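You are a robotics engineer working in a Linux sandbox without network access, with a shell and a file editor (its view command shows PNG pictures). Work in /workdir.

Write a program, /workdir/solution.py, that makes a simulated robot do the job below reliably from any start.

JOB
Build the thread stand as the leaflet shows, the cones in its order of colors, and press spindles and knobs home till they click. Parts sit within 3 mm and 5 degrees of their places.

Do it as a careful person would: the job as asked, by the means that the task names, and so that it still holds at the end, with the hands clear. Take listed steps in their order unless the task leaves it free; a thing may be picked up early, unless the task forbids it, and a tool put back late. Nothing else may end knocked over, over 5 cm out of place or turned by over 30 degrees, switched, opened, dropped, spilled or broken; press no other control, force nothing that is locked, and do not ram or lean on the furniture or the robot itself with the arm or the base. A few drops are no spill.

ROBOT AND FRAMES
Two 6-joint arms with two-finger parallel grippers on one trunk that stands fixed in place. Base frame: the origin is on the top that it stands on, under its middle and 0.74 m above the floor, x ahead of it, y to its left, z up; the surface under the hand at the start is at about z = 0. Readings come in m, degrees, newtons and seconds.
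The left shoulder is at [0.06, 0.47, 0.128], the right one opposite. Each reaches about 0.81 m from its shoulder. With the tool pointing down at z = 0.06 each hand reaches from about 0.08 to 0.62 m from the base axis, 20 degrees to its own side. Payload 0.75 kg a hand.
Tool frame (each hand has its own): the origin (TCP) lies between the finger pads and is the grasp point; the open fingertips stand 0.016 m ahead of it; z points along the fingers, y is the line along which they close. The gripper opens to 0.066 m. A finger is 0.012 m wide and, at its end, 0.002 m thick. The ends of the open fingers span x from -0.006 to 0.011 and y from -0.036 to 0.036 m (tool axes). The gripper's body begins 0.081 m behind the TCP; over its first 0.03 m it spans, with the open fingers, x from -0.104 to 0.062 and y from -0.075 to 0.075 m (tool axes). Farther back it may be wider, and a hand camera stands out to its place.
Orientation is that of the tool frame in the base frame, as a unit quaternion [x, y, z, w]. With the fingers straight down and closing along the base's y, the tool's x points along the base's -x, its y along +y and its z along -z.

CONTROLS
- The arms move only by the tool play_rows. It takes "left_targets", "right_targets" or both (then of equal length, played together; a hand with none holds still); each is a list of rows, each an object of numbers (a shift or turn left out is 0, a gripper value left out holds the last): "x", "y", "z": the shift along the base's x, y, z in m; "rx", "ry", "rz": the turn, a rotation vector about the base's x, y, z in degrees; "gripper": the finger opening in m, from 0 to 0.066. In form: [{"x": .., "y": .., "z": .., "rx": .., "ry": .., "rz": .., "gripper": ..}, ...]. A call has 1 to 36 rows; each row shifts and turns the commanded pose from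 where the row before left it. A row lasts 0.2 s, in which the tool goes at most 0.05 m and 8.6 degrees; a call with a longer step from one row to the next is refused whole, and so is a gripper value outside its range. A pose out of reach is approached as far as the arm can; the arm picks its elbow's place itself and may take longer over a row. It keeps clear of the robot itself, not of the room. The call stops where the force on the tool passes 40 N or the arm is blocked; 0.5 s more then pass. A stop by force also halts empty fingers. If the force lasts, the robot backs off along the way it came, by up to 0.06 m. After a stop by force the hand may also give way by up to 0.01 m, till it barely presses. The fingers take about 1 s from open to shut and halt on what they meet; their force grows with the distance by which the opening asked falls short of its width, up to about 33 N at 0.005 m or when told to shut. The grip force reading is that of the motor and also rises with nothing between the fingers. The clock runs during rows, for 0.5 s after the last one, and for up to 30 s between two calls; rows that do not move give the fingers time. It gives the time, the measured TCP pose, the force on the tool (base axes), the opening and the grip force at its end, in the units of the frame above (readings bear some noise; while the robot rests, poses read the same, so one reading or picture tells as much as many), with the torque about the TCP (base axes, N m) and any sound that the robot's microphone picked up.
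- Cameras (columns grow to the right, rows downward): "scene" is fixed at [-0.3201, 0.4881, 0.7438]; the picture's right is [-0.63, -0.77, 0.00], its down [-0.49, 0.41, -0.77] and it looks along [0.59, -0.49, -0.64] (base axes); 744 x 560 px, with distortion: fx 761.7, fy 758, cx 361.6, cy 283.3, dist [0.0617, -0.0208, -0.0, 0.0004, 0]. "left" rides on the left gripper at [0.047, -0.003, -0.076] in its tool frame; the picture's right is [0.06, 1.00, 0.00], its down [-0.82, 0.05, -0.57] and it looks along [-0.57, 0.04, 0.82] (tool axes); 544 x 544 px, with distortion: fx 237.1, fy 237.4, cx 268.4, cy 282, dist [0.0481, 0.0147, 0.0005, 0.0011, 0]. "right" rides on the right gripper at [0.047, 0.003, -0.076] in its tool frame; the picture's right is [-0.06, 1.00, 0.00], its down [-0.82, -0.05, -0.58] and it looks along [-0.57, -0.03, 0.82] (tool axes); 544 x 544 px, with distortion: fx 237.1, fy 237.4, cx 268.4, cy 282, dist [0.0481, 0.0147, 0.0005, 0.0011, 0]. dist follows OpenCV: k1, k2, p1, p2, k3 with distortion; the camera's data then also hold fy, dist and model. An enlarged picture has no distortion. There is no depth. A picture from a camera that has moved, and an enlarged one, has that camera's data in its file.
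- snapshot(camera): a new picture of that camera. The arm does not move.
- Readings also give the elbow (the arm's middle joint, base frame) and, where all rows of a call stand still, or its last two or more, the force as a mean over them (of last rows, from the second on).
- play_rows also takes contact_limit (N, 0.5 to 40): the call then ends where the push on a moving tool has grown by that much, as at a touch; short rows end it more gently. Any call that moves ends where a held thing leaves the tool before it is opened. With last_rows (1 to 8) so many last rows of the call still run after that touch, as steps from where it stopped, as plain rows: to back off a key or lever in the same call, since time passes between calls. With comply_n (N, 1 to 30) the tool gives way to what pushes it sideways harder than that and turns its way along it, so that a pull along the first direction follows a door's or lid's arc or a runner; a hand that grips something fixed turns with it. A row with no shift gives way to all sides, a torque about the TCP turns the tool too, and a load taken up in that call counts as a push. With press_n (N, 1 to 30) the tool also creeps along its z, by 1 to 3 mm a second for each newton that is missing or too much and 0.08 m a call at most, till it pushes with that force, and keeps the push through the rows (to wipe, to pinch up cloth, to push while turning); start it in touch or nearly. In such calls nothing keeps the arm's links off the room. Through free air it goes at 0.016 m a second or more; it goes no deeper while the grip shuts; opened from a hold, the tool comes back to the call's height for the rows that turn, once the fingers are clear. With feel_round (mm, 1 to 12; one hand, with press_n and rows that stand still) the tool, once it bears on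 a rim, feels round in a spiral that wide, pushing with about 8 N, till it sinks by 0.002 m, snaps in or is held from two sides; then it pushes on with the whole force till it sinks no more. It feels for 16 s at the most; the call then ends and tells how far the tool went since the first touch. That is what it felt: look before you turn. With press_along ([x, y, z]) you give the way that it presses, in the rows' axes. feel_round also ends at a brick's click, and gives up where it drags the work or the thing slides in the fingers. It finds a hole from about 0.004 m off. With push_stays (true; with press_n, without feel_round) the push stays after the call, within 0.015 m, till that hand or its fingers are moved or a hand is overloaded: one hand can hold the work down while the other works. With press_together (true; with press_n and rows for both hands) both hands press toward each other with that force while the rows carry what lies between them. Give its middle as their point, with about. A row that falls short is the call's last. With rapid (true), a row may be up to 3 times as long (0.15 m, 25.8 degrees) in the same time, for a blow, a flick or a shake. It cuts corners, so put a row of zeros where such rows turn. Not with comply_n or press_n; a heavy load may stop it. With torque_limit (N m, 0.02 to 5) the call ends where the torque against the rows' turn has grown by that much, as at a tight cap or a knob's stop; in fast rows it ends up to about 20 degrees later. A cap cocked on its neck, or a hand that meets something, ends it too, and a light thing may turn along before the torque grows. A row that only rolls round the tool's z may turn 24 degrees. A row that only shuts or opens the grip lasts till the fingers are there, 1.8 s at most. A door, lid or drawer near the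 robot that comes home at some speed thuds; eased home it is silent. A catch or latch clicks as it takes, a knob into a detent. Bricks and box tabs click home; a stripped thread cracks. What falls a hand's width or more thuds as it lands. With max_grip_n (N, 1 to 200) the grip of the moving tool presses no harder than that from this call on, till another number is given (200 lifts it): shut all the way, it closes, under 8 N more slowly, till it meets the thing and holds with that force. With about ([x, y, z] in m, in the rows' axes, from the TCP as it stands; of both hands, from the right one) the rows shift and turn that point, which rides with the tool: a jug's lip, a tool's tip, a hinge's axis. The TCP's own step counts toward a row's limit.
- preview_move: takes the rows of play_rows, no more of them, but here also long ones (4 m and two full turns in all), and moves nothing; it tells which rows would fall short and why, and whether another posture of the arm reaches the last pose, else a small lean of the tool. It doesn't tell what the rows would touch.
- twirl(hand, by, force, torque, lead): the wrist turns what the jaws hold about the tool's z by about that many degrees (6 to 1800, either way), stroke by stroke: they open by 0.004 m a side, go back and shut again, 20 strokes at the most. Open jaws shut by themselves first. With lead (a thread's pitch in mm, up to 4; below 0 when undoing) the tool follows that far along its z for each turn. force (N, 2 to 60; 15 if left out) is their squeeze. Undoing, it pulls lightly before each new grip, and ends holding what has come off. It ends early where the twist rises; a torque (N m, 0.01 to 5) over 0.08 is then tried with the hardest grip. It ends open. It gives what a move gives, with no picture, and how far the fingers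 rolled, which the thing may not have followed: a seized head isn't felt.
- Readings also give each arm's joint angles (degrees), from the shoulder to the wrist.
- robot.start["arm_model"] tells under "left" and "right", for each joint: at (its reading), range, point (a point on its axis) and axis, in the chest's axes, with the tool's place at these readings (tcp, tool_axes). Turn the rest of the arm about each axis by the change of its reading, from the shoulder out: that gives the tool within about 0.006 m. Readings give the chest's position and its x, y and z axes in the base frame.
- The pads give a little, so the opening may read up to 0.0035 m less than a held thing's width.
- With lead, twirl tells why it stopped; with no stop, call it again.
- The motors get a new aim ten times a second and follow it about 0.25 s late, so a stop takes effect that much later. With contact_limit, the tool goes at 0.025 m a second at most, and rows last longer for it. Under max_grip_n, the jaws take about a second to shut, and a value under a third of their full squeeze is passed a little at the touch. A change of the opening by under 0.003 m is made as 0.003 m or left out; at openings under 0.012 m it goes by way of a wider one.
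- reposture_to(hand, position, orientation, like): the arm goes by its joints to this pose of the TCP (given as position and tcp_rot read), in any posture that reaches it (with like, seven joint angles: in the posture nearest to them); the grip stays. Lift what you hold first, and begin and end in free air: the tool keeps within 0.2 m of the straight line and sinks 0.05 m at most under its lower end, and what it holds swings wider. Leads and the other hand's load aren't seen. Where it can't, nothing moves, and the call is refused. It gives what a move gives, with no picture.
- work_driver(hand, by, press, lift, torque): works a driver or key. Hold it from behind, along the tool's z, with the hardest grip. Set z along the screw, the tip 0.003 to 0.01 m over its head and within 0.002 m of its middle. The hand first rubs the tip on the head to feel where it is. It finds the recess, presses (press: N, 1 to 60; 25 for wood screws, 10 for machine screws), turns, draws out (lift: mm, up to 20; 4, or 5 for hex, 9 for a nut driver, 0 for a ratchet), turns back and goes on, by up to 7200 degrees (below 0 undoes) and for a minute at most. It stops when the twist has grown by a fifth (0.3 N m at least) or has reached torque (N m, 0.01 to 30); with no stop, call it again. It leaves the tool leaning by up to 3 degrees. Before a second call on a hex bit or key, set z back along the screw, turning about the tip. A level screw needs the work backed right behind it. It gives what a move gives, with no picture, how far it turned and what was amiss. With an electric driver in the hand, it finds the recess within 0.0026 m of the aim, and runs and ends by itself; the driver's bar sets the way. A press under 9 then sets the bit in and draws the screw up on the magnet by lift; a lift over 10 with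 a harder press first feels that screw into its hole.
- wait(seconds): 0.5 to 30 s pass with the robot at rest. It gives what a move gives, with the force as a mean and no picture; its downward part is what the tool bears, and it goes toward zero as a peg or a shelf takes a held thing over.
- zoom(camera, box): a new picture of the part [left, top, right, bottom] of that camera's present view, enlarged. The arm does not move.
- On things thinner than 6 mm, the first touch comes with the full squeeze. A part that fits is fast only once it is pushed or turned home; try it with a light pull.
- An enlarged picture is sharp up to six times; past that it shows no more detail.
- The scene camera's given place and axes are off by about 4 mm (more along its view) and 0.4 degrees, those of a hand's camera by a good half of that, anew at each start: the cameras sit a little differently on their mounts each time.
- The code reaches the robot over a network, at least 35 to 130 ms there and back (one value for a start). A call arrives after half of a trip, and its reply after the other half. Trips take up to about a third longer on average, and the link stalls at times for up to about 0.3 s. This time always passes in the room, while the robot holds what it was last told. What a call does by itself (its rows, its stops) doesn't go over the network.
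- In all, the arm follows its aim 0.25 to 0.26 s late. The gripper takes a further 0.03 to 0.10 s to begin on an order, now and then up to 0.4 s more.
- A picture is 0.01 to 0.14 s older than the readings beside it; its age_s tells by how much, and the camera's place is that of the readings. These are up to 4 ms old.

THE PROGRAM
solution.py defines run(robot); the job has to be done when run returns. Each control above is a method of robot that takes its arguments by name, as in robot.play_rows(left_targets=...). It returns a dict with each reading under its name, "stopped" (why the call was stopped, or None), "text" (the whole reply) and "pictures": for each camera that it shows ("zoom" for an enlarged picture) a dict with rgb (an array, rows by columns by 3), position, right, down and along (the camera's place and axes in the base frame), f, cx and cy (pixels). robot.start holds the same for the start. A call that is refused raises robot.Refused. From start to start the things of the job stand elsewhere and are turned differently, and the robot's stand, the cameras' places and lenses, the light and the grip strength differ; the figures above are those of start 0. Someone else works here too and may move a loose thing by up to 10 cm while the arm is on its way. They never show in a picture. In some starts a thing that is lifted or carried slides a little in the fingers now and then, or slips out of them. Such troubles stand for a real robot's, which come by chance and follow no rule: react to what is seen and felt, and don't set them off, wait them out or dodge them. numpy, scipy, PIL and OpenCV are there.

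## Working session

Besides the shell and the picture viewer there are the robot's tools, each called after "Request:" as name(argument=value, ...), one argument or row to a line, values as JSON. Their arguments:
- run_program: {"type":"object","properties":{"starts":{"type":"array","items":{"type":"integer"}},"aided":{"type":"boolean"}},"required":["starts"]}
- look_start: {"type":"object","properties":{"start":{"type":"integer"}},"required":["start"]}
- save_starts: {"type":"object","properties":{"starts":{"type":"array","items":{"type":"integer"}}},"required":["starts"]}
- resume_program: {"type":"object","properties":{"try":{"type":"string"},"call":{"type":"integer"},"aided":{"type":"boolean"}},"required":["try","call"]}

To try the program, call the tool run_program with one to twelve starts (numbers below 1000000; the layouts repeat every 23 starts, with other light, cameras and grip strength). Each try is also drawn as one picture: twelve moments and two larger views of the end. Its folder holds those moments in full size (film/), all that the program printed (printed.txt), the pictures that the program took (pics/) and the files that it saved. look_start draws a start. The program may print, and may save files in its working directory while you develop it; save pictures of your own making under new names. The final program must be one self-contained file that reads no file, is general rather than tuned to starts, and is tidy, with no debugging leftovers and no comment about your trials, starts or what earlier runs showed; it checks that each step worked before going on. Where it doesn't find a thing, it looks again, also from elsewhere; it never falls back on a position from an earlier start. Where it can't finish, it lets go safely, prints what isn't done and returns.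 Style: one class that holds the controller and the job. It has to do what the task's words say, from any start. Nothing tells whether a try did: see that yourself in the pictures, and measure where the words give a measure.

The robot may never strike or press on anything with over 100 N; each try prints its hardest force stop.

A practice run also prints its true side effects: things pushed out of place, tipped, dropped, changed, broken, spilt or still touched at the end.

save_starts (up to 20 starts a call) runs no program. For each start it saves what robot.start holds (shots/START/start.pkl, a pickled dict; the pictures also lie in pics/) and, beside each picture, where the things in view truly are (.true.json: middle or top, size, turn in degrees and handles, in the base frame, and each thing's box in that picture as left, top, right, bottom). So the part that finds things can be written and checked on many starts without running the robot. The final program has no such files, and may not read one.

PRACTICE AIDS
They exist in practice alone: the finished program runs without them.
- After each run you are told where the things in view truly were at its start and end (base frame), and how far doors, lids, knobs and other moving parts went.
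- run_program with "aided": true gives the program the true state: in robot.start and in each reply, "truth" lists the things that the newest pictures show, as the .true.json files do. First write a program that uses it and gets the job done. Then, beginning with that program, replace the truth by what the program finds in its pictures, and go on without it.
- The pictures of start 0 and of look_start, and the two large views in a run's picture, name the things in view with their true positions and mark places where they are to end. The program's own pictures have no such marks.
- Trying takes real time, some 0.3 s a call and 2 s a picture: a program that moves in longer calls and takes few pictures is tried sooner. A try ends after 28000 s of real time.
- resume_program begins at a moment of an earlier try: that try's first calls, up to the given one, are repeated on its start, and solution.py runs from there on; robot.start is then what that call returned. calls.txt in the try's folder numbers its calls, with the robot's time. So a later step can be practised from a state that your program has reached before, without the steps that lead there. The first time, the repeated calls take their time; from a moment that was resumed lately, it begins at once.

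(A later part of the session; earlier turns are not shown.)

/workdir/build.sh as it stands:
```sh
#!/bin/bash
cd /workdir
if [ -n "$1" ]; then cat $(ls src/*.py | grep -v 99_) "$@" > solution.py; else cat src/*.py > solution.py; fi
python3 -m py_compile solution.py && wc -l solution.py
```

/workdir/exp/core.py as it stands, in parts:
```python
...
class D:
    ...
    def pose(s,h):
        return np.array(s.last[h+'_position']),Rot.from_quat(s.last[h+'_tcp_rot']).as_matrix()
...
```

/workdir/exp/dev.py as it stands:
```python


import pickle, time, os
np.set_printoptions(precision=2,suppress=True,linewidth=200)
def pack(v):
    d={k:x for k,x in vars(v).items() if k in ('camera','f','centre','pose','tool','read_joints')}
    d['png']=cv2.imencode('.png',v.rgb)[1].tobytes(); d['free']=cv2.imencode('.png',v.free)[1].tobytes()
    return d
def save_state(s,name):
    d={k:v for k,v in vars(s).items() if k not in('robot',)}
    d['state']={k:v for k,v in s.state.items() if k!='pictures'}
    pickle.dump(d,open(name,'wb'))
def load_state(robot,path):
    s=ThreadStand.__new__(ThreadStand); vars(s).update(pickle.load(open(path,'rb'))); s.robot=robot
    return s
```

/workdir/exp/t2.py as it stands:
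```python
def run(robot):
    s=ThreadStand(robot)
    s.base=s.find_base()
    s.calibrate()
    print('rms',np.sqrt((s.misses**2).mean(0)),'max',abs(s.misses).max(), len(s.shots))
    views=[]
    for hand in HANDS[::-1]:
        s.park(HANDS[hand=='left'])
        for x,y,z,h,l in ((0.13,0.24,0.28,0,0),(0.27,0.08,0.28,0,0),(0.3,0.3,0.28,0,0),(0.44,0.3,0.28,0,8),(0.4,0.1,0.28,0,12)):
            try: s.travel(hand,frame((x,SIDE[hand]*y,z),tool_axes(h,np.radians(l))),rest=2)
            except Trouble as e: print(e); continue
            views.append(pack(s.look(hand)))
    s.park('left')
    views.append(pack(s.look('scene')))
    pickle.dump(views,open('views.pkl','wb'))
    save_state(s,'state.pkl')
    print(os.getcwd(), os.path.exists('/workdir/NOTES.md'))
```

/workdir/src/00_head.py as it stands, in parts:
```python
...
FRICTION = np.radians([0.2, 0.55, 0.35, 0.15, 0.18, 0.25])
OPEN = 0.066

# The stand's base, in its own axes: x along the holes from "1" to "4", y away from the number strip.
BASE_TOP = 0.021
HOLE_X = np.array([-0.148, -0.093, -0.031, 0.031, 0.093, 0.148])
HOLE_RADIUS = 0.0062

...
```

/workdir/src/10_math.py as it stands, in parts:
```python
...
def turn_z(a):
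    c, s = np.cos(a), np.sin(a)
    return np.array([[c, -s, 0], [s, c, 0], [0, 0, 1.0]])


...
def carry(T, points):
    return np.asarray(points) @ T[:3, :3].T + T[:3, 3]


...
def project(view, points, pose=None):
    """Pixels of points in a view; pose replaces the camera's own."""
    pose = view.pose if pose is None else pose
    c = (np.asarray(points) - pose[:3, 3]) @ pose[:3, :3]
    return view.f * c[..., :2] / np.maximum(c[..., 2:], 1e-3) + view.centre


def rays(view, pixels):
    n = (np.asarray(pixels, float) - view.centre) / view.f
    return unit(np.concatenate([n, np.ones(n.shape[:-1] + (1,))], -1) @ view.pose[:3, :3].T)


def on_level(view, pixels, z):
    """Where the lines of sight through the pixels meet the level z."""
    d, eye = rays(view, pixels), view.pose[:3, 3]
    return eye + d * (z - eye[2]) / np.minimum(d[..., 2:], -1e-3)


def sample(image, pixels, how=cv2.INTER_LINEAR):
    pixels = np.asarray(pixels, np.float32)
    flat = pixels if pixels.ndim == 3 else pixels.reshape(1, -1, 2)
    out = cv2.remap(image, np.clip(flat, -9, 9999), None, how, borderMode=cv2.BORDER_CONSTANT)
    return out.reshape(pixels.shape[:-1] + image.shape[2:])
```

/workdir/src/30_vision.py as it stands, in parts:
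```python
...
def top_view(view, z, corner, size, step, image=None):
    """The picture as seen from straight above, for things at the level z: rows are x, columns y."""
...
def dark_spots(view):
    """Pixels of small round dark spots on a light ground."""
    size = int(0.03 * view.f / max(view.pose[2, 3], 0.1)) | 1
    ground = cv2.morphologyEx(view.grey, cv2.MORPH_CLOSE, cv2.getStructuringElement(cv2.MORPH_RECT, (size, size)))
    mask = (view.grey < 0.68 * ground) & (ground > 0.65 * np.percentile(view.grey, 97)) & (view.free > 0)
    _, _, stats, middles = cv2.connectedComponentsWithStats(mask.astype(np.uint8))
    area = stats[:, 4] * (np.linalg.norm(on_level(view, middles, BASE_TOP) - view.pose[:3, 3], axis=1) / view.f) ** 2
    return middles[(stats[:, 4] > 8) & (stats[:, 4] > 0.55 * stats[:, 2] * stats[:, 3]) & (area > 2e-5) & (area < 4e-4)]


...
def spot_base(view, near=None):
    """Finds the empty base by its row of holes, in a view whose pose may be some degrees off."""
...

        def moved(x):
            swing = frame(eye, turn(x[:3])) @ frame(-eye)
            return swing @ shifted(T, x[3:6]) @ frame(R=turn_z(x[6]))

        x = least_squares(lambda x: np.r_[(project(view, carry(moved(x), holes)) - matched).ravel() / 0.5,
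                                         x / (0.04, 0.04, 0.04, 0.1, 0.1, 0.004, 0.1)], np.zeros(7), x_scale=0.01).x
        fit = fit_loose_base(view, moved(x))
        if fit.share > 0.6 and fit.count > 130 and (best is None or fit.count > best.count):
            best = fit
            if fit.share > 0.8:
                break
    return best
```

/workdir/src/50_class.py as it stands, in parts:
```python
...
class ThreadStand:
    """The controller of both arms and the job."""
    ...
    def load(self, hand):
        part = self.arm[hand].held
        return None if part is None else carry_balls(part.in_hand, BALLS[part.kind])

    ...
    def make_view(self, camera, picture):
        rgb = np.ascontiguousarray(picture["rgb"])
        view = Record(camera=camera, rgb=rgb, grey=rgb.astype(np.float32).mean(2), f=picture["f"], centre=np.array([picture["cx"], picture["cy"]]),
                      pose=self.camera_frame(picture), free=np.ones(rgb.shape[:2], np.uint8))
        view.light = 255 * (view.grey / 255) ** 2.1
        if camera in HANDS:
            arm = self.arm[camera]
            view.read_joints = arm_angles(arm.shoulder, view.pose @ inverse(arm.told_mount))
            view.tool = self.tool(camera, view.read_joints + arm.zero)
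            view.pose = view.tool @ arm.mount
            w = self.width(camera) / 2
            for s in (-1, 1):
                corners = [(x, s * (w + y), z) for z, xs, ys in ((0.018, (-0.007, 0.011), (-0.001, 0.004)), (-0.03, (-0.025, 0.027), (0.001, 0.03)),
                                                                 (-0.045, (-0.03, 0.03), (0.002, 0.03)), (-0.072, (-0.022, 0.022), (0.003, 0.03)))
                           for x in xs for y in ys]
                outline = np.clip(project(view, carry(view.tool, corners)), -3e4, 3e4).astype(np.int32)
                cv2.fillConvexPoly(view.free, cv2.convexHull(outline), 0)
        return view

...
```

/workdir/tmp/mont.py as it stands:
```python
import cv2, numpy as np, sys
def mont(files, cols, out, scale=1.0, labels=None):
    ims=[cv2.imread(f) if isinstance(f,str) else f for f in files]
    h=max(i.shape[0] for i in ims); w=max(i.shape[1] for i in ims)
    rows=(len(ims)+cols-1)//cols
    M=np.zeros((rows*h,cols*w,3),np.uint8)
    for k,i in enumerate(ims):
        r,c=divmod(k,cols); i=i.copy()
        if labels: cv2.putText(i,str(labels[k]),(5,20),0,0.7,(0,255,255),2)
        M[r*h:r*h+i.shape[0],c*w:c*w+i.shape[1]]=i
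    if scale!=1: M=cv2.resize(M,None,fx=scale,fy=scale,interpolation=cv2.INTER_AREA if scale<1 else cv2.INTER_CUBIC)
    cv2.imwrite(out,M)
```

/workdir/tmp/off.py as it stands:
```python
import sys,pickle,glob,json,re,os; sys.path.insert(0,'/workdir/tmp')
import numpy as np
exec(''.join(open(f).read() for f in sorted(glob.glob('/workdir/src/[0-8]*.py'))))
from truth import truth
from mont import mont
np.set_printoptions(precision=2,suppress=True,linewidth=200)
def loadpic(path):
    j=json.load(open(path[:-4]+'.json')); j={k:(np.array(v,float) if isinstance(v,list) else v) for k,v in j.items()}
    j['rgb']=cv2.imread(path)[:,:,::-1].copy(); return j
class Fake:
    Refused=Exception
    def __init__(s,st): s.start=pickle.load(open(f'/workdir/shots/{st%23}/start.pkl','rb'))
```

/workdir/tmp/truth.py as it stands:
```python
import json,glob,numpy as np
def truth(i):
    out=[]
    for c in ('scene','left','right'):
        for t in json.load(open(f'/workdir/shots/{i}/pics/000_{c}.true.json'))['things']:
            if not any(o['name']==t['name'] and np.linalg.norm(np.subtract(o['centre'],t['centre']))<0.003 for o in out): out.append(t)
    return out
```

Request:
run_program(
  starts=[0,2,3,6],
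)

```text
start 0: the program ran to its end; ended at 136 s after 75 calls; force stops 0; side effects: none; picture: runs/012_start0/film.png
truly, at the start (base frame, m): thread stand base middle [0.269, 0.007, 0.011], turned -92.0 degrees; felt pad middle [0.379, -0.1, 0.005], turned 95.0 degrees; embroidery cone middle [0.373, 0.015, 0.035], turned 2.0 degrees; felt pad middle [0.424, -0.404, 0.005], turned -24.0 degrees; embroidery cone middle [0.104, 0.11, 0.035], turned 20.0 degrees; felt pad middle [0.418, -0.273, 0.005], turned 145.0 degrees; embroidery cone middle [0.393, -0.185, 0.035], turned -100.0 degrees; felt pad middle [0.02, -0.132, 0.005], turned 139.0 degrees; embroidery cone middle [0.255, -0.258, 0.035], turned 167.0 degrees; thread guide bar middle [0.449, 0.023, 0.017], turned -87.0 degrees; guide post middle [0.281, 0.314, 0.091], turned -117.0 degrees; guide post middle [0.241, 0.233, 0.091], turned -117.0 degrees; spindle middle [0.242, 0.334, 0.053], turned -117.0 degrees; spindle middle [0.222, 0.293, 0.053], turned -117.0 degrees; spindle middle [0.202, 0.253, 0.053], turned -117.0 degrees; spindle middle [0.261, 0.274, 0.053], turned -117.0 degrees
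truly, at the end (base frame, m): thread stand base middle [0.269, 0.007, 0.011], turned -92.0 degrees; felt pad middle [0.379, -0.1, 0.005], turned 95.0 degrees; embroidery cone middle [0.373, 0.015, 0.035], turned 2.0 degrees; felt pad middle [0.424, -0.404, 0.005], turned -24.0 degrees; embroidery cone middle [0.104, 0.11, 0.035], turned 20.0 degrees; felt pad middle [0.418, -0.273, 0.005], turned 145.0 degrees; embroidery cone middle [0.393, -0.185, 0.035], turned -100.0 degrees; felt pad middle [0.02, -0.132, 0.005], turned 139.0 degrees; embroidery cone middle [0.255, -0.258, 0.035], turned 167.0 degrees; thread guide bar middle [0.449, 0.023, 0.017], turned -87.0 degrees; guide post middle [0.281, 0.314, 0.091], turned -117.0 degrees; guide post middle [0.241, 0.233, 0.091], turned -117.0 degrees; spindle middle [0.202, 0.253, 0.053], turned -117.0 degrees; spindle middle [0.261, 0.274, 0.053], turned -117.0 degrees; post knob middle [0.164, 0.001, 0.01], turned -4.0 degrees; post knob middle [0.499, -0.273, 0.01], turned -18.0 degrees
rms [1.32 1.08 0.86 1.34 0.9  0.89] max 3.248366153361426 24
/workdir/runs/012_start0 True

start 2: the program crashed; ended at 61 s after 32 calls; force stops 0; side effects: none; picture: runs/012_start2/film.png
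truly, at the start (base frame, m): thread stand base middle [0.296, -0.018, 0.011], turned -89.0 degrees; felt pad middle [0.382, -0.292, 0.005], turned 57.0 degrees; embroidery cone middle [0.507, -0.227, 0.035], turned 78.0 degrees; felt pad middle [0.082, -0.218, 0.005], turned 67.0 degrees; embroidery cone middle [0.123, 0.105, 0.035], turned -98.0 degrees; felt pad middle [0.198, -0.353, 0.005], turned 115.0 degrees; embroidery cone middle [0.387, 0.191, 0.035], turned 109.0 degrees; felt pad middle [0.27, -0.433, 0.005], turned -153.0 degrees; embroidery cone middle [0.396, 0.303, 0.035], turned 81.0 degrees; thread guide bar middle [0.466, -0.022, 0.017], turned -92.0 degrees; guide post middle [0.319, 0.344, 0.091], turned -116.0 degrees; guide post middle [0.279, 0.263, 0.091], turned -116.0 degrees; spindle middle [0.279, 0.363, 0.053], turned -116.0 degrees; spindle middle [0.259, 0.323, 0.053], turned -116.0 degrees; spindle middle [0.239, 0.283, 0.053], turned -116.0 degrees; spindle middle [0.299, 0.303, 0.053], turned -116.0 degrees
truly, at the end (base frame, m): thread stand base middle [0.296, -0.018, 0.011], turned -89.0 degrees; felt pad middle [0.382, -0.292, 0.005], turned 57.0 degrees; embroidery cone middle [0.507, -0.227, 0.035], turned 78.0 degrees; felt pad middle [0.082, -0.218, 0.005], turned 67.0 degrees; embroidery cone middle [0.123, 0.105, 0.035], turned -98.0 degrees; felt pad middle [0.198, -0.353, 0.005], turned 115.0 degrees; embroidery cone middle [0.387, 0.191, 0.035], turned 109.0 degrees; felt pad middle [0.27, -0.433, 0.005], turned -153.0 degrees; embroidery cone middle [0.396, 0.303, 0.035], turned 81.0 degrees; thread guide bar middle [0.466, -0.022, 0.017], turned -92.0 degrees; guide post middle [0.319, 0.344, 0.091], turned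 -116.0 degrees; guide post middle [0.279, 0.263, 0.091], turned -116.0 degrees; spindle middle [0.279, 0.363, 0.053], turned -116.0 degrees; spindle middle [0.259, 0.323, 0.053], turned -116.0 degrees; spindle middle [0.239, 0.283, 0.053], turned -116.0 degrees; spindle middle [0.299, 0.303, 0.053], turned -116.0 degrees
Traceback (most recent call last):
  File "solution.py", line 704, in run
    s.calibrate()
    ~~~~~~~~~~~^^
  File "solution.py", line 663, in calibrate
    raise Trouble("too few views of the base to calibrate the arms")
<run_path>.Trouble: too few views of the base to calibrate the arms

start 3: the program ran to its end; ended at 138 s after 75 calls; force stops 0; side effects: none; picture: runs/012_start3/film.png
truly, at the start (base frame, m): thread stand base middle [0.224, -0.05, 0.011], turned -90.0 degrees; felt pad middle [0.169, -0.354, 0.005], turned 22.0 degrees; embroidery cone middle [0.238, 0.196, 0.035], turned -63.0 degrees; felt pad middle [0.313, -0.292, 0.005], turned 52.0 degrees; embroidery cone middle [0.287, 0.268, 0.035], turned 165.0 degrees; felt pad middle [0.45, -0.412, 0.005], turned 57.0 degrees; embroidery cone middle [0.336, -0.103, 0.035], turned 165.0 degrees; felt pad middle [0.445, -0.325, 0.005], turned 121.0 degrees; embroidery cone middle [0.032, -0.091, 0.035], turned -20.0 degrees; thread guide bar middle [0.408, -0.001, 0.017], turned -97.0 degrees; guide post middle [0.127, 0.312, 0.091], turned -71.0 degrees; guide post middle [0.156, 0.227, 0.091], turned -71.0 degrees; spindle middle [0.085, 0.298, 0.053], turned -71.0 degrees; spindle middle [0.1, 0.255, 0.053], turned -71.0 degrees; spindle middle [0.114, 0.213, 0.053], turned -71.0 degrees; spindle middle [0.141, 0.269, 0.053], turned -71.0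 degrees
truly, at the end (base frame, m): thread stand base middle [0.224, -0.05, 0.011], turned -90.0 degrees; felt pad middle [0.169, -0.354, 0.005], turned 22.0 degrees; embroidery cone middle [0.238, 0.196, 0.035], turned -63.0 degrees; felt pad middle [0.313, -0.292, 0.005], turned 52.0 degrees; embroidery cone middle [0.287, 0.268, 0.035], turned 165.0 degrees; felt pad middle [0.45, -0.412, 0.005], turned 57.0 degrees; embroidery cone middle [0.336, -0.103, 0.035], turned 165.0 degrees; felt pad middle [0.445, -0.325, 0.005], turned 121.0 degrees; embroidery cone middle [0.032, -0.091, 0.035], turned -20.0 degrees; thread guide bar middle [0.408, -0.001, 0.017], turned -97.0 degrees; guide post middle [0.127, 0.312, 0.091], turned -71.0 degrees; guide post middle [0.156, 0.227, 0.091], turned -71.0 degrees; spindle middle [0.085, 0.298, 0.053], turned -71.0 degrees; spindle middle [0.1, 0.255, 0.053], turned -71.0 degrees; spindle middle [0.114, 0.213, 0.053], turned -71.0 degrees; spindle middle [0.141, 0.269, 0.053], turned -71.0 degrees
rms [1.33 0.69 0.88 2.12 0.95 0.51] max 4.569126293392841 24
/workdir/runs/012_start3 True

start 6: the program ran to its end; ended at 136 s after 75 calls; force stops 0; side effects: none; picture: runs/012_start6/film.png
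truly, at the start (base frame, m): thread stand base middle [0.249, 0.077, 0.011], turned 101.0 degrees; felt pad middle [0.501, -0.204, 0.005], turned -115.0 degrees; embroidery cone middle [0.271, -0.345, 0.035], turned 35.0 degrees; felt pad middle [0.36, -0.181, 0.005], turned -172.0 degrees; embroidery cone middle [0.366, 0.324, 0.035], turned 143.0 degrees; felt pad middle [0.102, -0.211, 0.005], turned 19.0 degrees; embroidery cone middle [0.18, -0.229, 0.035], turned 100.0 degrees; embroidery cone middle [0.36, 0.184, 0.035], turned 2.0 degrees; thread guide bar middle [0.415, 0.05, 0.017], turned -90.0 degrees; guide post middle [0.114, 0.306, 0.091], turned -89.0 degrees; guide post middle [0.115, 0.216, 0.091], turned -89.0 degrees; spindle middle [0.07, 0.305, 0.053], turned -89.0 degrees; spindle middle [0.07, 0.26, 0.053], turned -89.0 degrees; spindle middle [0.071, 0.215, 0.053], turned -89.0 degrees; spindle middle [0.114, 0.261, 0.053], turned -89.0 degrees; post knob middle [0.353, -0.125, 0.01], turned 111.0 degrees
truly, at the end (base frame, m): thread stand base middle [0.249, 0.077, 0.011], turned 101.0 degrees; felt pad middle [0.501, -0.204, 0.005], turned -115.0 degrees; embroidery cone middle [0.271, -0.345, 0.035], turned 35.0 degrees; felt pad middle [0.36, -0.181, 0.005], turned -172.0 degrees; embroidery cone middle [0.366, 0.324, 0.035], turned 143.0 degrees; felt pad middle [0.102, -0.211, 0.005], turned 19.0 degrees; felt pad middle [0.167, -0.352, 0.005], turned -96.0 degrees; embroidery cone middle [0.36, 0.184, 0.035], turned 2.0 degrees; thread guide bar middle [0.415, 0.05, 0.017], turned -90.0 degrees; guide post middle [0.114, 0.306, 0.091], turned -89.0 degrees; guide post middle [0.115, 0.216, 0.091], turned -89.0 degrees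; spindle middle [0.07, 0.305, 0.053], turned -89.0 degrees; spindle middle [0.07, 0.26, 0.053], turned -89.0 degrees; spindle middle [0.071, 0.215, 0.053], turned -89.0 degrees; spindle middle [0.114, 0.261, 0.053], turned -89.0 degrees; post knob middle [0.353, -0.125, 0.01], turned 111.0 degrees
rms [1.22 0.92 1.03 1.04 0.63 0.55] max 3.398900205137638 24
/workdir/runs/012_start6 True
```

```bash
cd /workdir && cat runs/012_start2/calls.txt | cut -c1-110 | head -40; python3 - <<'E'
import sys,glob; sys.path.insert(0,'tmp')
from mont import mont
fs=sorted(glob.glob('runs/012_start2/pics/*zoom.png'))
mont(fs[:15],5,'tmp/m.png',0.5,[f[-12:-9] for f in fs[:15]])
E
```

```text
1 4.0 s play_rows
2 7.0 s play_rows
3 7.1 s zoom
4 10.3 s play_rows
5 10.4 s zoom
6 14.0 s play_rows
7 14.1 s zoom
8 19.3 s play_rows
9 19.3 s zoom
10 22.6 s play_rows
11 22.6 s zoom
12 25.2 s play_rows
13 25.3 s zoom
14 27.9 s play_rows
15 28.0 s zoom
16 31.2 s play_rows
17 31.3 s zoom
18 34.7 s play_rows
19 34.8 s zoom
20 37.8 s play_rows
21 37.9 s zoom
22 41.7 s play_rows
23 41.8 s zoom
24 46.4 s play_rows
25 46.5 s zoom
26 50.0 s play_rows
27 50.0 s zoom
28 52.3 s play_rows
29 57.7 s play_rows
30 57.8 s zoom
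31 61.0 s play_rows
32 61.0 s zoom
```

View /workdir/tmp/m.png

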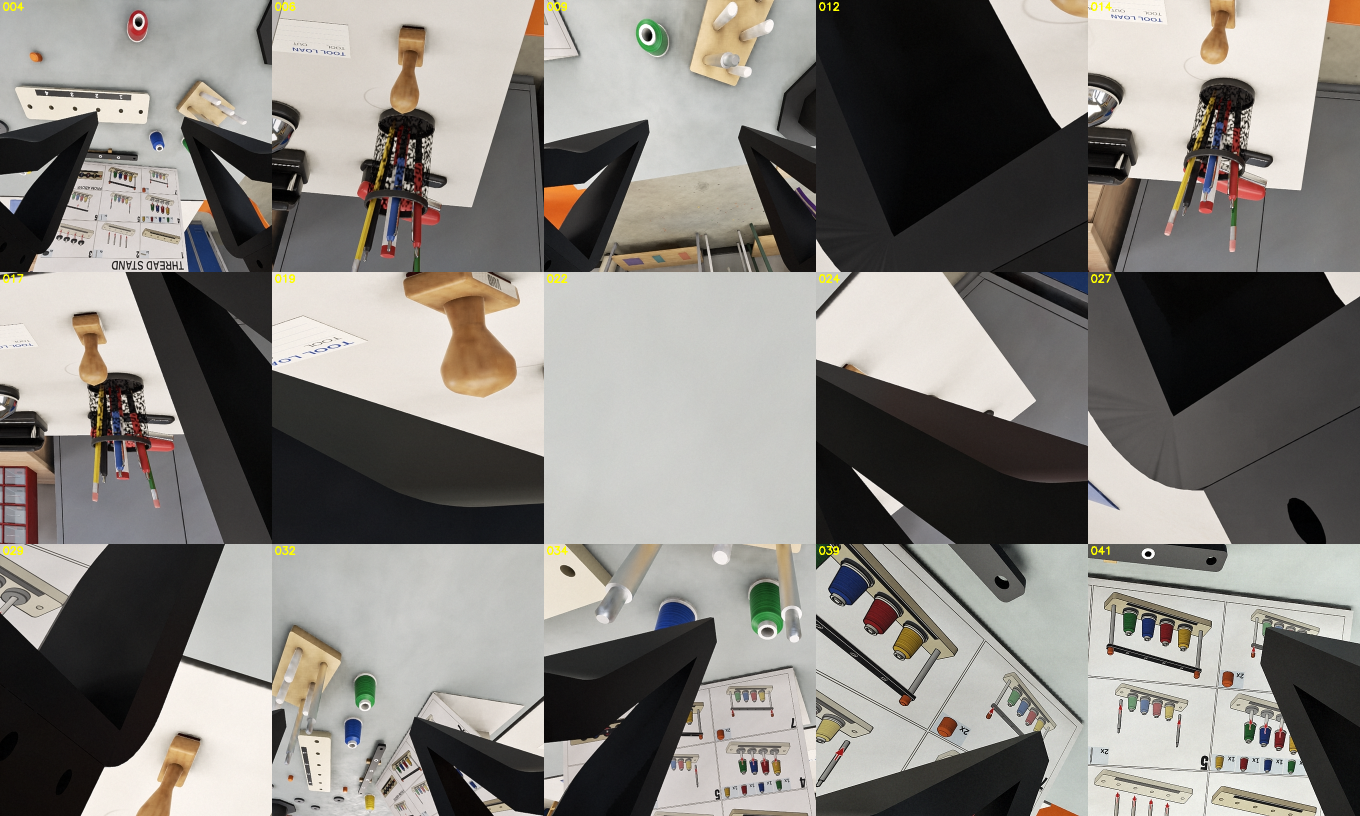

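```bash
cd /workdir && cat > tmp/a.py <<'E'
exec(open('/workdir/tmp/off.py').read())
s=ThreadStand(Fake(2))
v=s.make_view('left',loadpic('runs/012_start2/pics/004_zoom.png'))
import builtins
orig=fit_loose_base
def fit_loose_base(view,T):
    f=orig(view,T); print(T[:3,3],f.pose[:3,3],f.pose[:3,2],f.share,f.count); return f
f=spot_base(v); print(f.pose,f.share,f.count)
E
python3 tmp/a.py
```

```text
[1.27 0.36 0.02] [1.28 0.36 0.01] [ 0.01 -0.02  1.  ] 0.6268656716417911 252
[1.27 0.4  0.03] [1.27 0.4  0.03] [ 0.02 -0.02  1.  ] 0.5945273631840796 239
[[-0.47  0.88  0.01  1.28]
 [-0.88 -0.47 -0.02  0.36]
 [-0.01 -0.02  1.    0.01]
 [ 0.    0.    0.    1.  ]] 0.6268656716417911 252
```

```bash
cd /workdir && cat >> tmp/a.py <<'E'
px=dark_spots(v); print(np.c_[px,on_level(v,px,BASE_TOP)][:,:4])
im=v.rgb.copy()
for p in px: cv2.circle(im,tuple(int(a) for a in p),8,(255,0,0),1)
cv2.imwrite('tmp/m.png',cv2.resize(im[:,:,::-1],None,fx=1.6,fy=1.6))
E
python3 tmp/a.py | tail -30
```

```text
[1.27 0.4  0.03] [1.27 0.4  0.03] [ 0.02 -0.02  1.  ] 0.5945273631840796 239
[[-0.47  0.88  0.01  1.28]
 [-0.88 -0.47 -0.02  0.36]
 [-0.01 -0.02  1.    0.01]
 [ 0.    0.    0.    1.  ]] 0.6268656716417911 252
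[[ 98.   176.     0.26  -0.11]
 [378.95 215.25   0.3    0.26]
 [195.14 220.09   0.32   0.01]
 [241.39 221.44   0.31   0.07]
 [281.07 223.53   0.31   0.13]
 [195.32 243.64   0.35   0.  ]
 [318.8  296.88   0.44   0.2 ]
 [220.17 326.56   0.52   0.03]
 [282.   355.5    0.6    0.15]
 [177.59 375.06   0.68  -0.07]
 [287.34 379.61   0.69   0.17]
 [294.64 377.09   0.68   0.19]
 [368.   400.     0.77   0.38]
 [259.05 414.23   0.84   0.11]
 [211.41 430.82   0.93  -0.02]
 [310.75 435.25   0.96   0.27]
 [326.75 435.38   0.96   0.31]
 [343.5  436.2    0.96   0.36]
 [235.5  442.5    1.     0.05]
 [368.78 468.61   1.2    0.51]
 [302.33 470.11   1.22   0.28]
 [164.43 472.43   1.23  -0.2 ]
 [315.55 473.64   1.25   0.33]
 [328.67 476.89   1.28   0.38]
 [353.5  482.8    1.34   0.49]]
```

View /workdir/tmp/m.png

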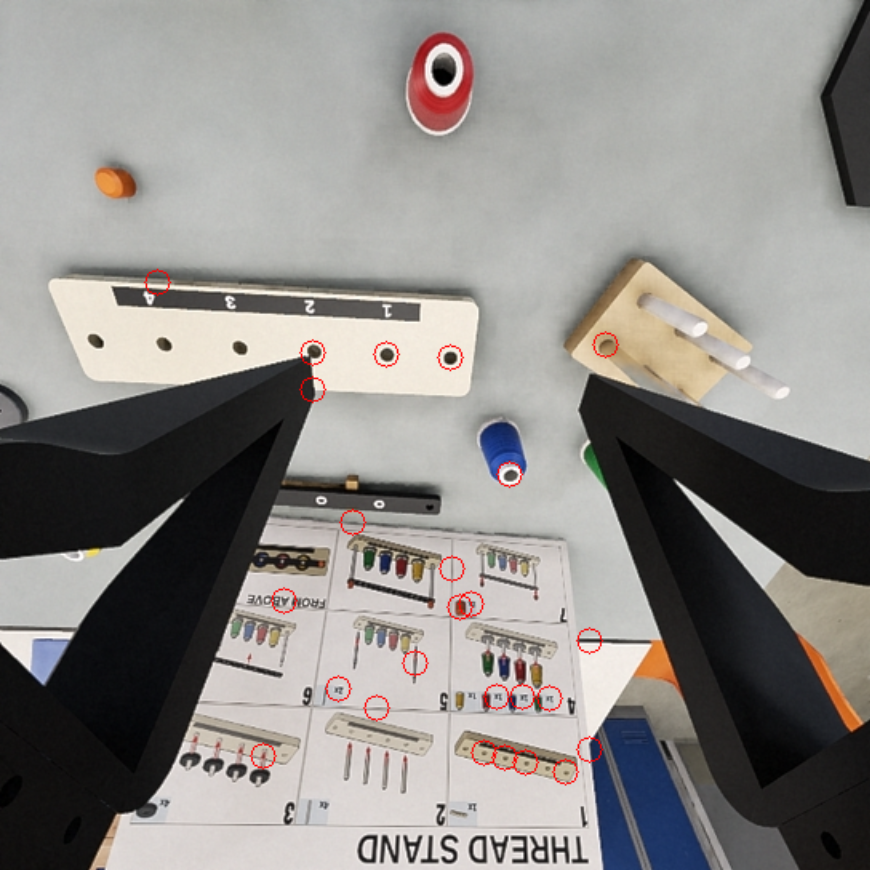

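```bash
cd /workdir && python3 - <<'E'
p='src/30_vision.py'; s=open(p).read()
old=s[s.index("    area = stats[:, 4] * (np.linalg"):s.index("def fit_loose_base")]
new='''    area = stats[:, 4] * pixel_area(view, middles, BASE_TOP)
    near = np.linalg.norm(on_level(view, middles, BASE_TOP)[:, :2] - (0.2, 0), axis=1) < 0.36
    return middles[(stats[:, 4] > 8) & (stats[:, 4] > 0.5 * stats[:, 2] * stats[:, 3]) & (area > 3e-5) & (area < 3.5e-4) & near]


'''
s=s.replace(old,new)
s=s.replace("if fit.share > 0.6 and","if fit.share > 0.65 and")
open(p,'w').write(s)
p='src/10_math.py'; s=open(p).read()
s=s.replace('''def sample(''','''def pixel_area(view, pixels, z):
    """How much of the level z one pixel covers."""
    d = rays(view, pixels)
    return (z - view.pose[2, 3]) ** 2 * (d @ view.pose[:3, 2] / np.maximum(-d[..., 2], 1e-3)) ** 3 / view.f ** 2


def sample(''')
open(p,'w').write(s)
E
python3 tmp/a.py | head -12; ./build.sh exp/dev.py exp/t2.py; cat >> tmp/off.py <<'E'
def unpack(d):
    v=Record(**{k:x for k,x in d.items() if k not in('png','free')})
    v.rgb=cv2.imdecode(np.frombuffer(d['png'],np.uint8),1); v.free=cv2.imdecode(np.frombuffer(d['free'],np.uint8),0)
    v.grey=v.rgb.astype(np.float32).mean(2); v.light=255*(v.grey/255)**2.1
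    return v
def views_of(run,name='views.pkl'): return [unpack(d) for d in pickle.load(open(f'/workdir/runs/{run}/{name}','rb'))]
def show(ims,cols,scale=1,out='/workdir/tmp/m.png'):
    ims=[cv2.resize(np.ascontiguousarray(i[:,:,::-1] if i.ndim==3 else np.dstack([i]*3)).astype(np.uint8),None,fx=scale,fy=scale,interpolation=cv2.INTER_AREA if scale<1 else cv2.INTER_CUBIC) for i in ims]
    h=max(i.shape[0] for i in ims); w=max(i.shape[1] for i in ims); rows=-(-len(ims)//cols)
    M=np.zeros((rows*h,cols*w,3),np.uint8)
    for k,i in enumerate(ims):
        cv2.putText(i,str(k),(3,14),0,0.5,(0,255,255),1); M[k//cols*h:k//cols*h+i.shape[0],k%cols*w:k%cols*w+i.shape[1]]=i
    cv2.imwrite(out,M)
E
python3 - <<'E'
exec(open('/workdir/tmp/off.py').read())
show([v.rgb for v in views_of('012_start0')[:10]],4,0.8)
E
```

```text
724 solution.pyTraceback (most recent call last):
  File "/workdir/tmp/a.py", line 8, in <module>
    f=spot_base(v); print(f.pose,f.share,f.count)
                          ^^^^^^
AttributeError: 'NoneType' object has no attribute 'pose'
```

View /workdir/tmp/m.png

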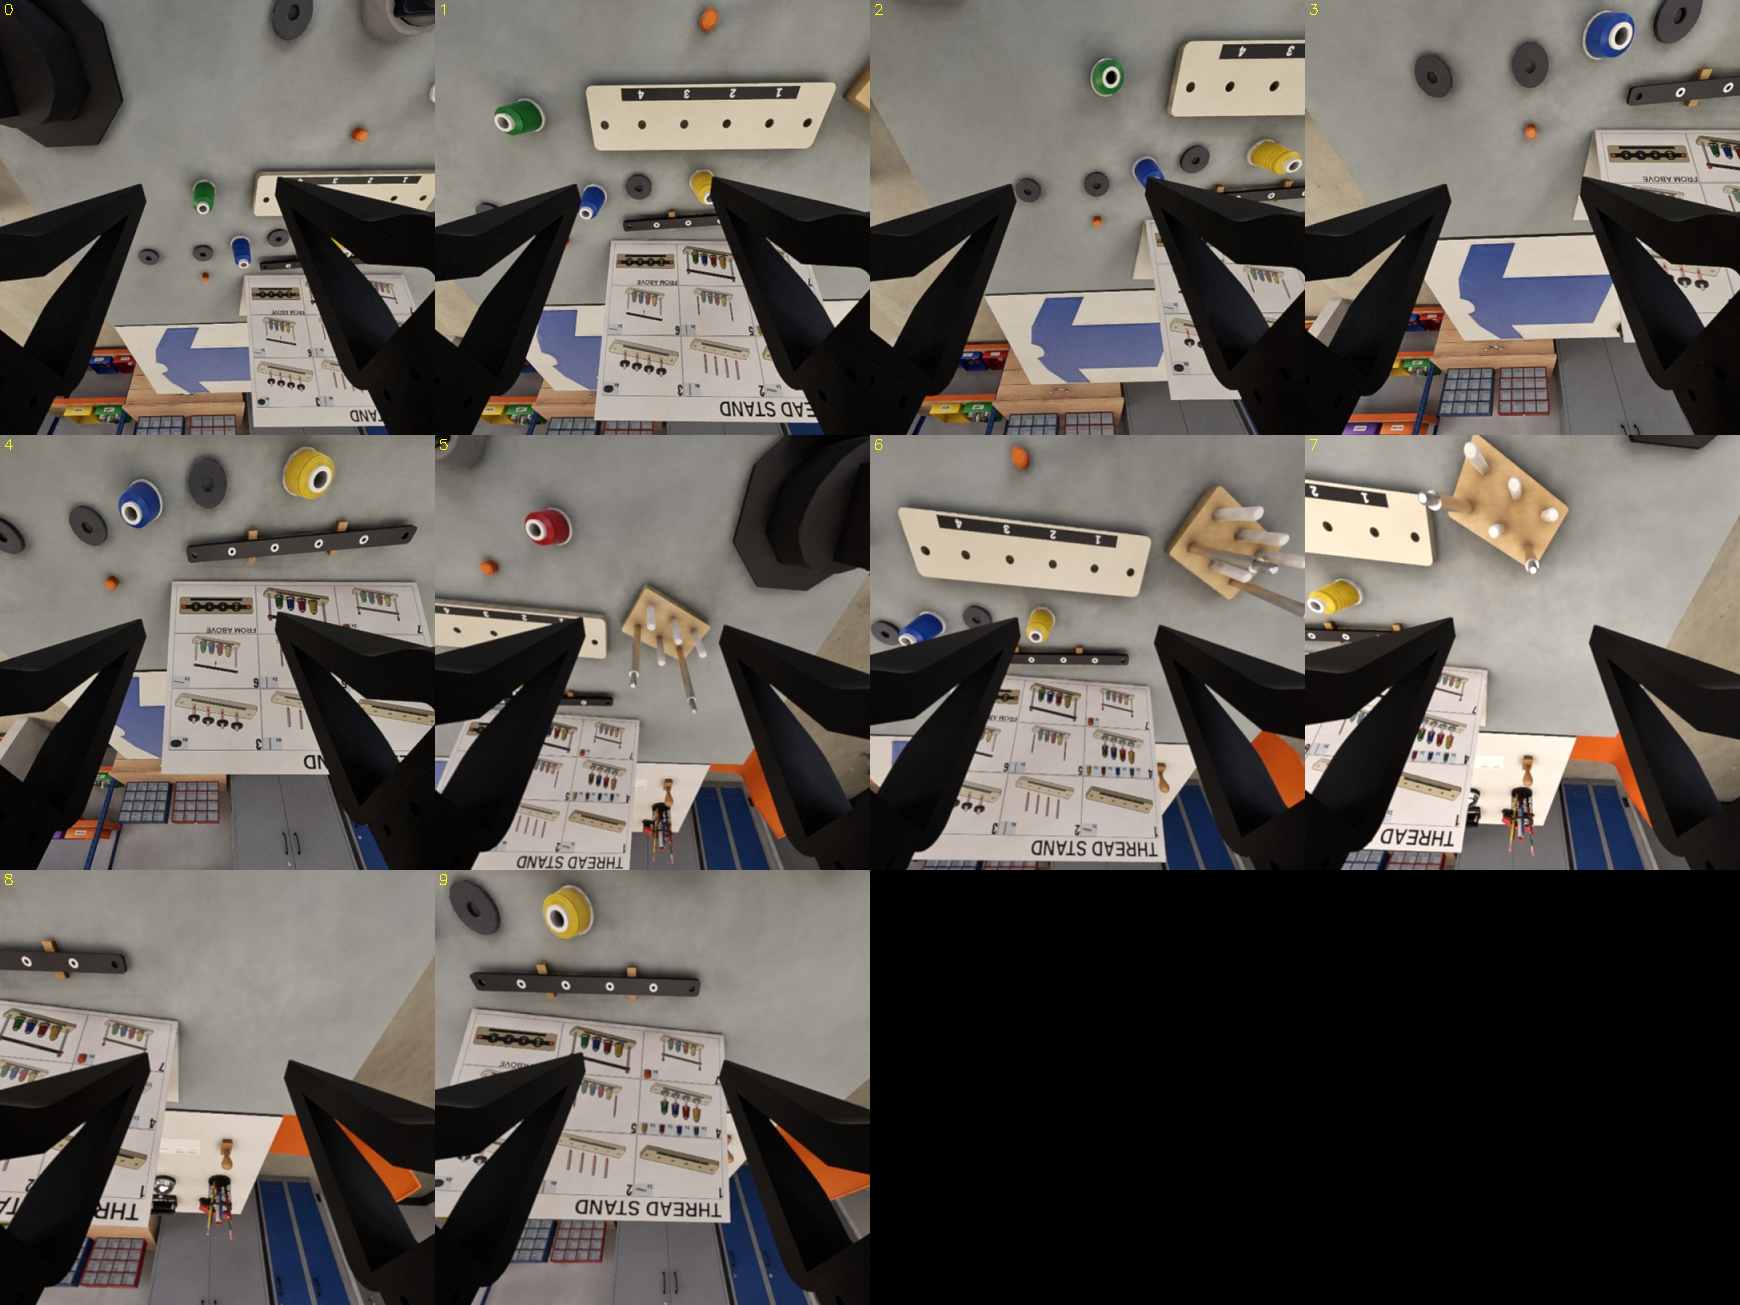

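```bash
cd /workdir && cat > tmp/a.py <<'E'
exec(open('/workdir/tmp/off.py').read())
s=ThreadStand(Fake(2))
v=s.make_view('left',loadpic('runs/012_start2/pics/004_zoom.png'))
orig=fit_loose_base
def fit_loose_base(view,T):
    f=orig(view,T); print(T[:3,3],f.pose[:3,3],f.pose[:3,2],f.share,f.count); return f
px=dark_spots(v); print(np.c_[px,on_level(v,px,BASE_TOP)*1e3][:,:4])
f=spot_base(v)
E
python3 tmp/a.py
```

```text
[[276.97  43.21 126.52 107.09]
 [424.5  208.05 281.91 323.21]
 [378.95 215.25 295.24 262.9 ]
 [195.14 220.09 315.     6.55]
 [241.39 221.44 313.82  70.84]
 [281.07 223.53 314.18 126.84]
 [195.32 243.64 351.69   2.78]
 [318.8  296.88 444.42 203.12]
 [220.17 326.56 522.71  29.95]]
```

```bash
cd /workdir && cat >> tmp/a.py <<'E'
view=v
size = int(0.03 * view.f / max(view.pose[2, 3], 0.1)) | 1
ground = cv2.morphologyEx(view.grey, cv2.MORPH_CLOSE, cv2.getStructuringElement(cv2.MORPH_RECT, (size, size)))
print(size,np.percentile(view.grey,97),ground[214,60],ground[215,103],view.grey[214,60],view.free[214,60],view.free[215,103],view.free[217,150])
show([v.rgb*v.free[...,None]],1,1.3)
E
python3 tmp/a.py | tail -1
```

```text
21 230.33333 244.66667 241.66667 58.666668 0 0 0
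```

View /workdir/tmp/m.png

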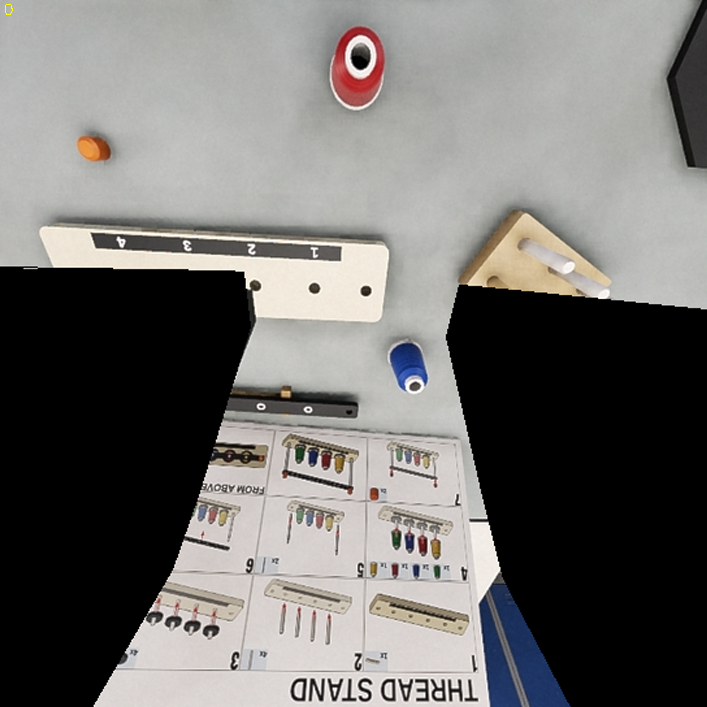

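```bash
cd /workdir && cat > tmp/a.py <<'E'
exec(open('/workdir/tmp/off.py').read())
ims=[]
for run in ('012_start0','012_start3','012_start6'):
  st=pickle.load(open(f'runs/{run}/state.pkl','rb'))
  vs=views_of(run)
  for v in (vs[0],vs[5]):
    im=(255*(v.rgb/255)**0.6).astype(np.uint8)
    w=0.033
    for s in (-1,1):
        corners=[(x,s*(w+y),z) for z,xs,ys in ((0.018,(-0.006,0.010),(-0.001,0.004)),(-0.03,(-0.02,0.016),(0.001,0.03)),(-0.05,(-0.03,0.022),(0.002,0.03)),(-0.072,(-0.022,0.022),(0.003,0.03))) for x in xs for y in ys]
        outline=np.clip(project(v,carry(v.tool,corners)),-3e4,3e4).astype(np.int32)
        cv2.polylines(im,[cv2.convexHull(outline)],True,(255,0,0),1)
    ims.append(im[150:])
show(ims,3,1)
E
python3 tmp/a.py | tail -1
```

```text
(no output)
```

View /workdir/tmp/m.png

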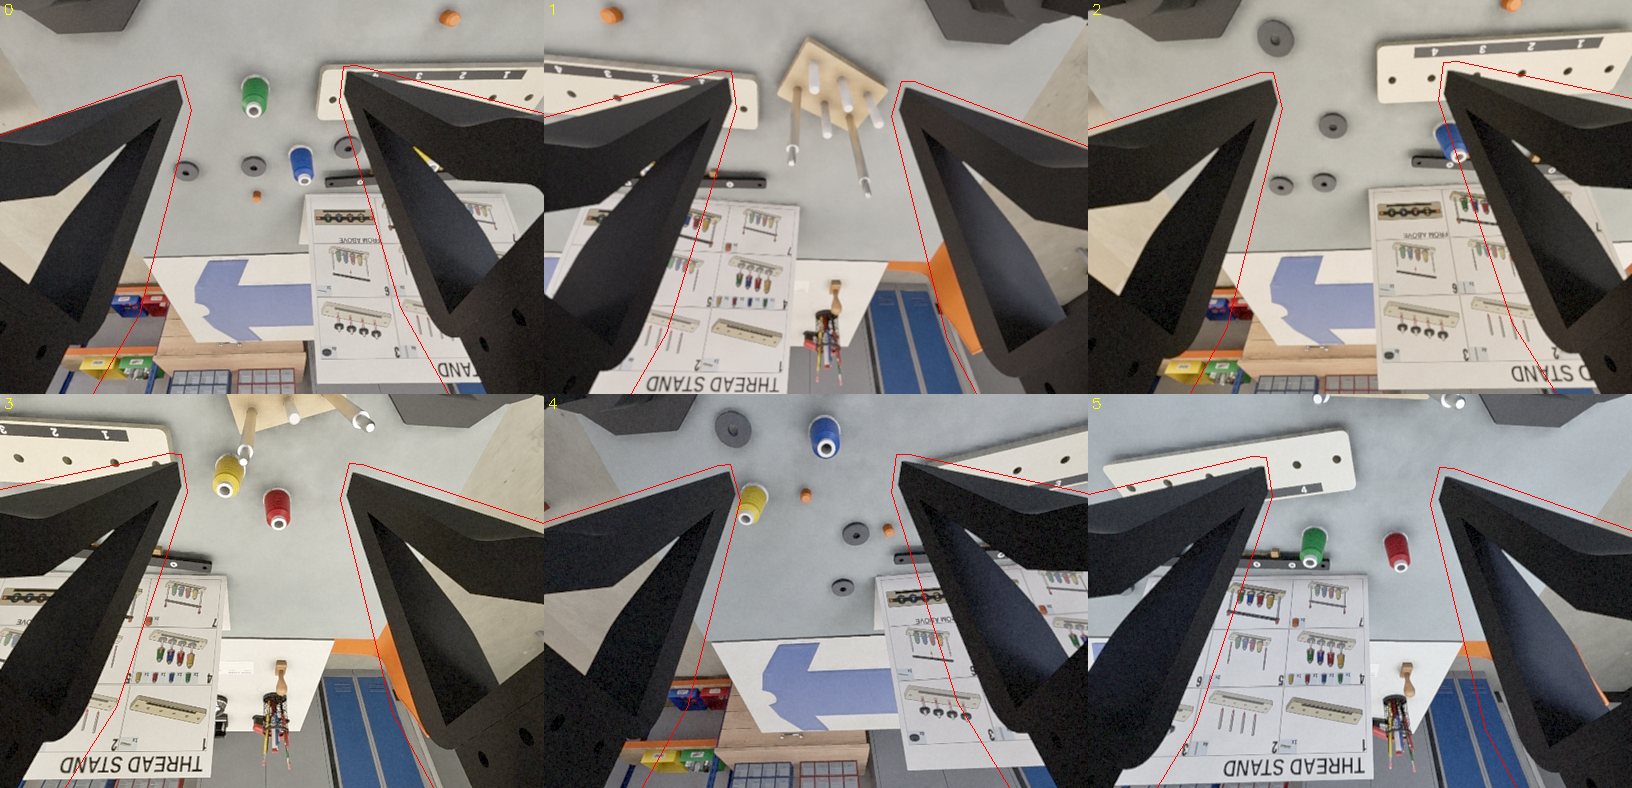

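```bash
cd /workdir && python3 - <<'E'
p='src/50_class.py'; s=open(p).read()
old=s[s.index("                corners = [(x, s * (w + y), z) for z, xs, ys"):s.index("                outline = np.clip(project")]
s=s.replace(old,"                corners = [(x, s * (w + y), z) for z, xs, ys in FINGER for x in xs for y in ys]\n")
open(p,'w').write(s)
p='src/00_head.py'; s=open(p).read()
s=s.replace("OPEN = 0.066\n","""OPEN = 0.066

# A finger's cross sections, as z, span in x and span in y outward from its pad (tool frame, m).
FINGER = ((0.018, (-0.006, 0.010), (-0.001, 0.004)), (-0.03, (-0.02, 0.0175), (0.002, 0.03)),
          (-0.05, (-0.03, 0.022), (0.004, 0.03)), (-0.072, (-0.022, 0.022), (0.004, 0.03)))
""")
open(p,'w').write(s)
E
cat > tmp/a.py <<'E'
exec(open('/workdir/tmp/off.py').read())
vs=views_of('012_start0')
ims=[]
for z in (0.015,0.02,0.025):
  for k in (5,6,7):
    im,ok=top_view(vs[k],z,(0.14,0.185),(0.2,0.2),0.0005,vs[k].rgb)
    im=im.copy()
    for t in truth(0):
        if t['name'] in('spindle','guide post'):
            c=t['centre']; cv2.circle(im,(int((c[1]-0.185)/0.0005),int((c[0]-0.14)/0.0005)),12,(255,0,0),1)
    c=np.array([0.2415,0.2835]); R=turn_z(np.radians(-117))[:2,:2]
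    pts=np.array([c+R@(a,b) for a,b in((-.065,-.0425),(.065,-.0425),(.065,.0425),(-.065,.0425))])
    cv2.polylines(im,[((pts-(0.14,0.185))/0.0005)[:,::-1].astype(np.int32)],True,(0,0,255),1)
    ims.append(im)
show(ims,3,1)
E
python3 tmp/a.py | tail -1
```

```text
(no output)
```

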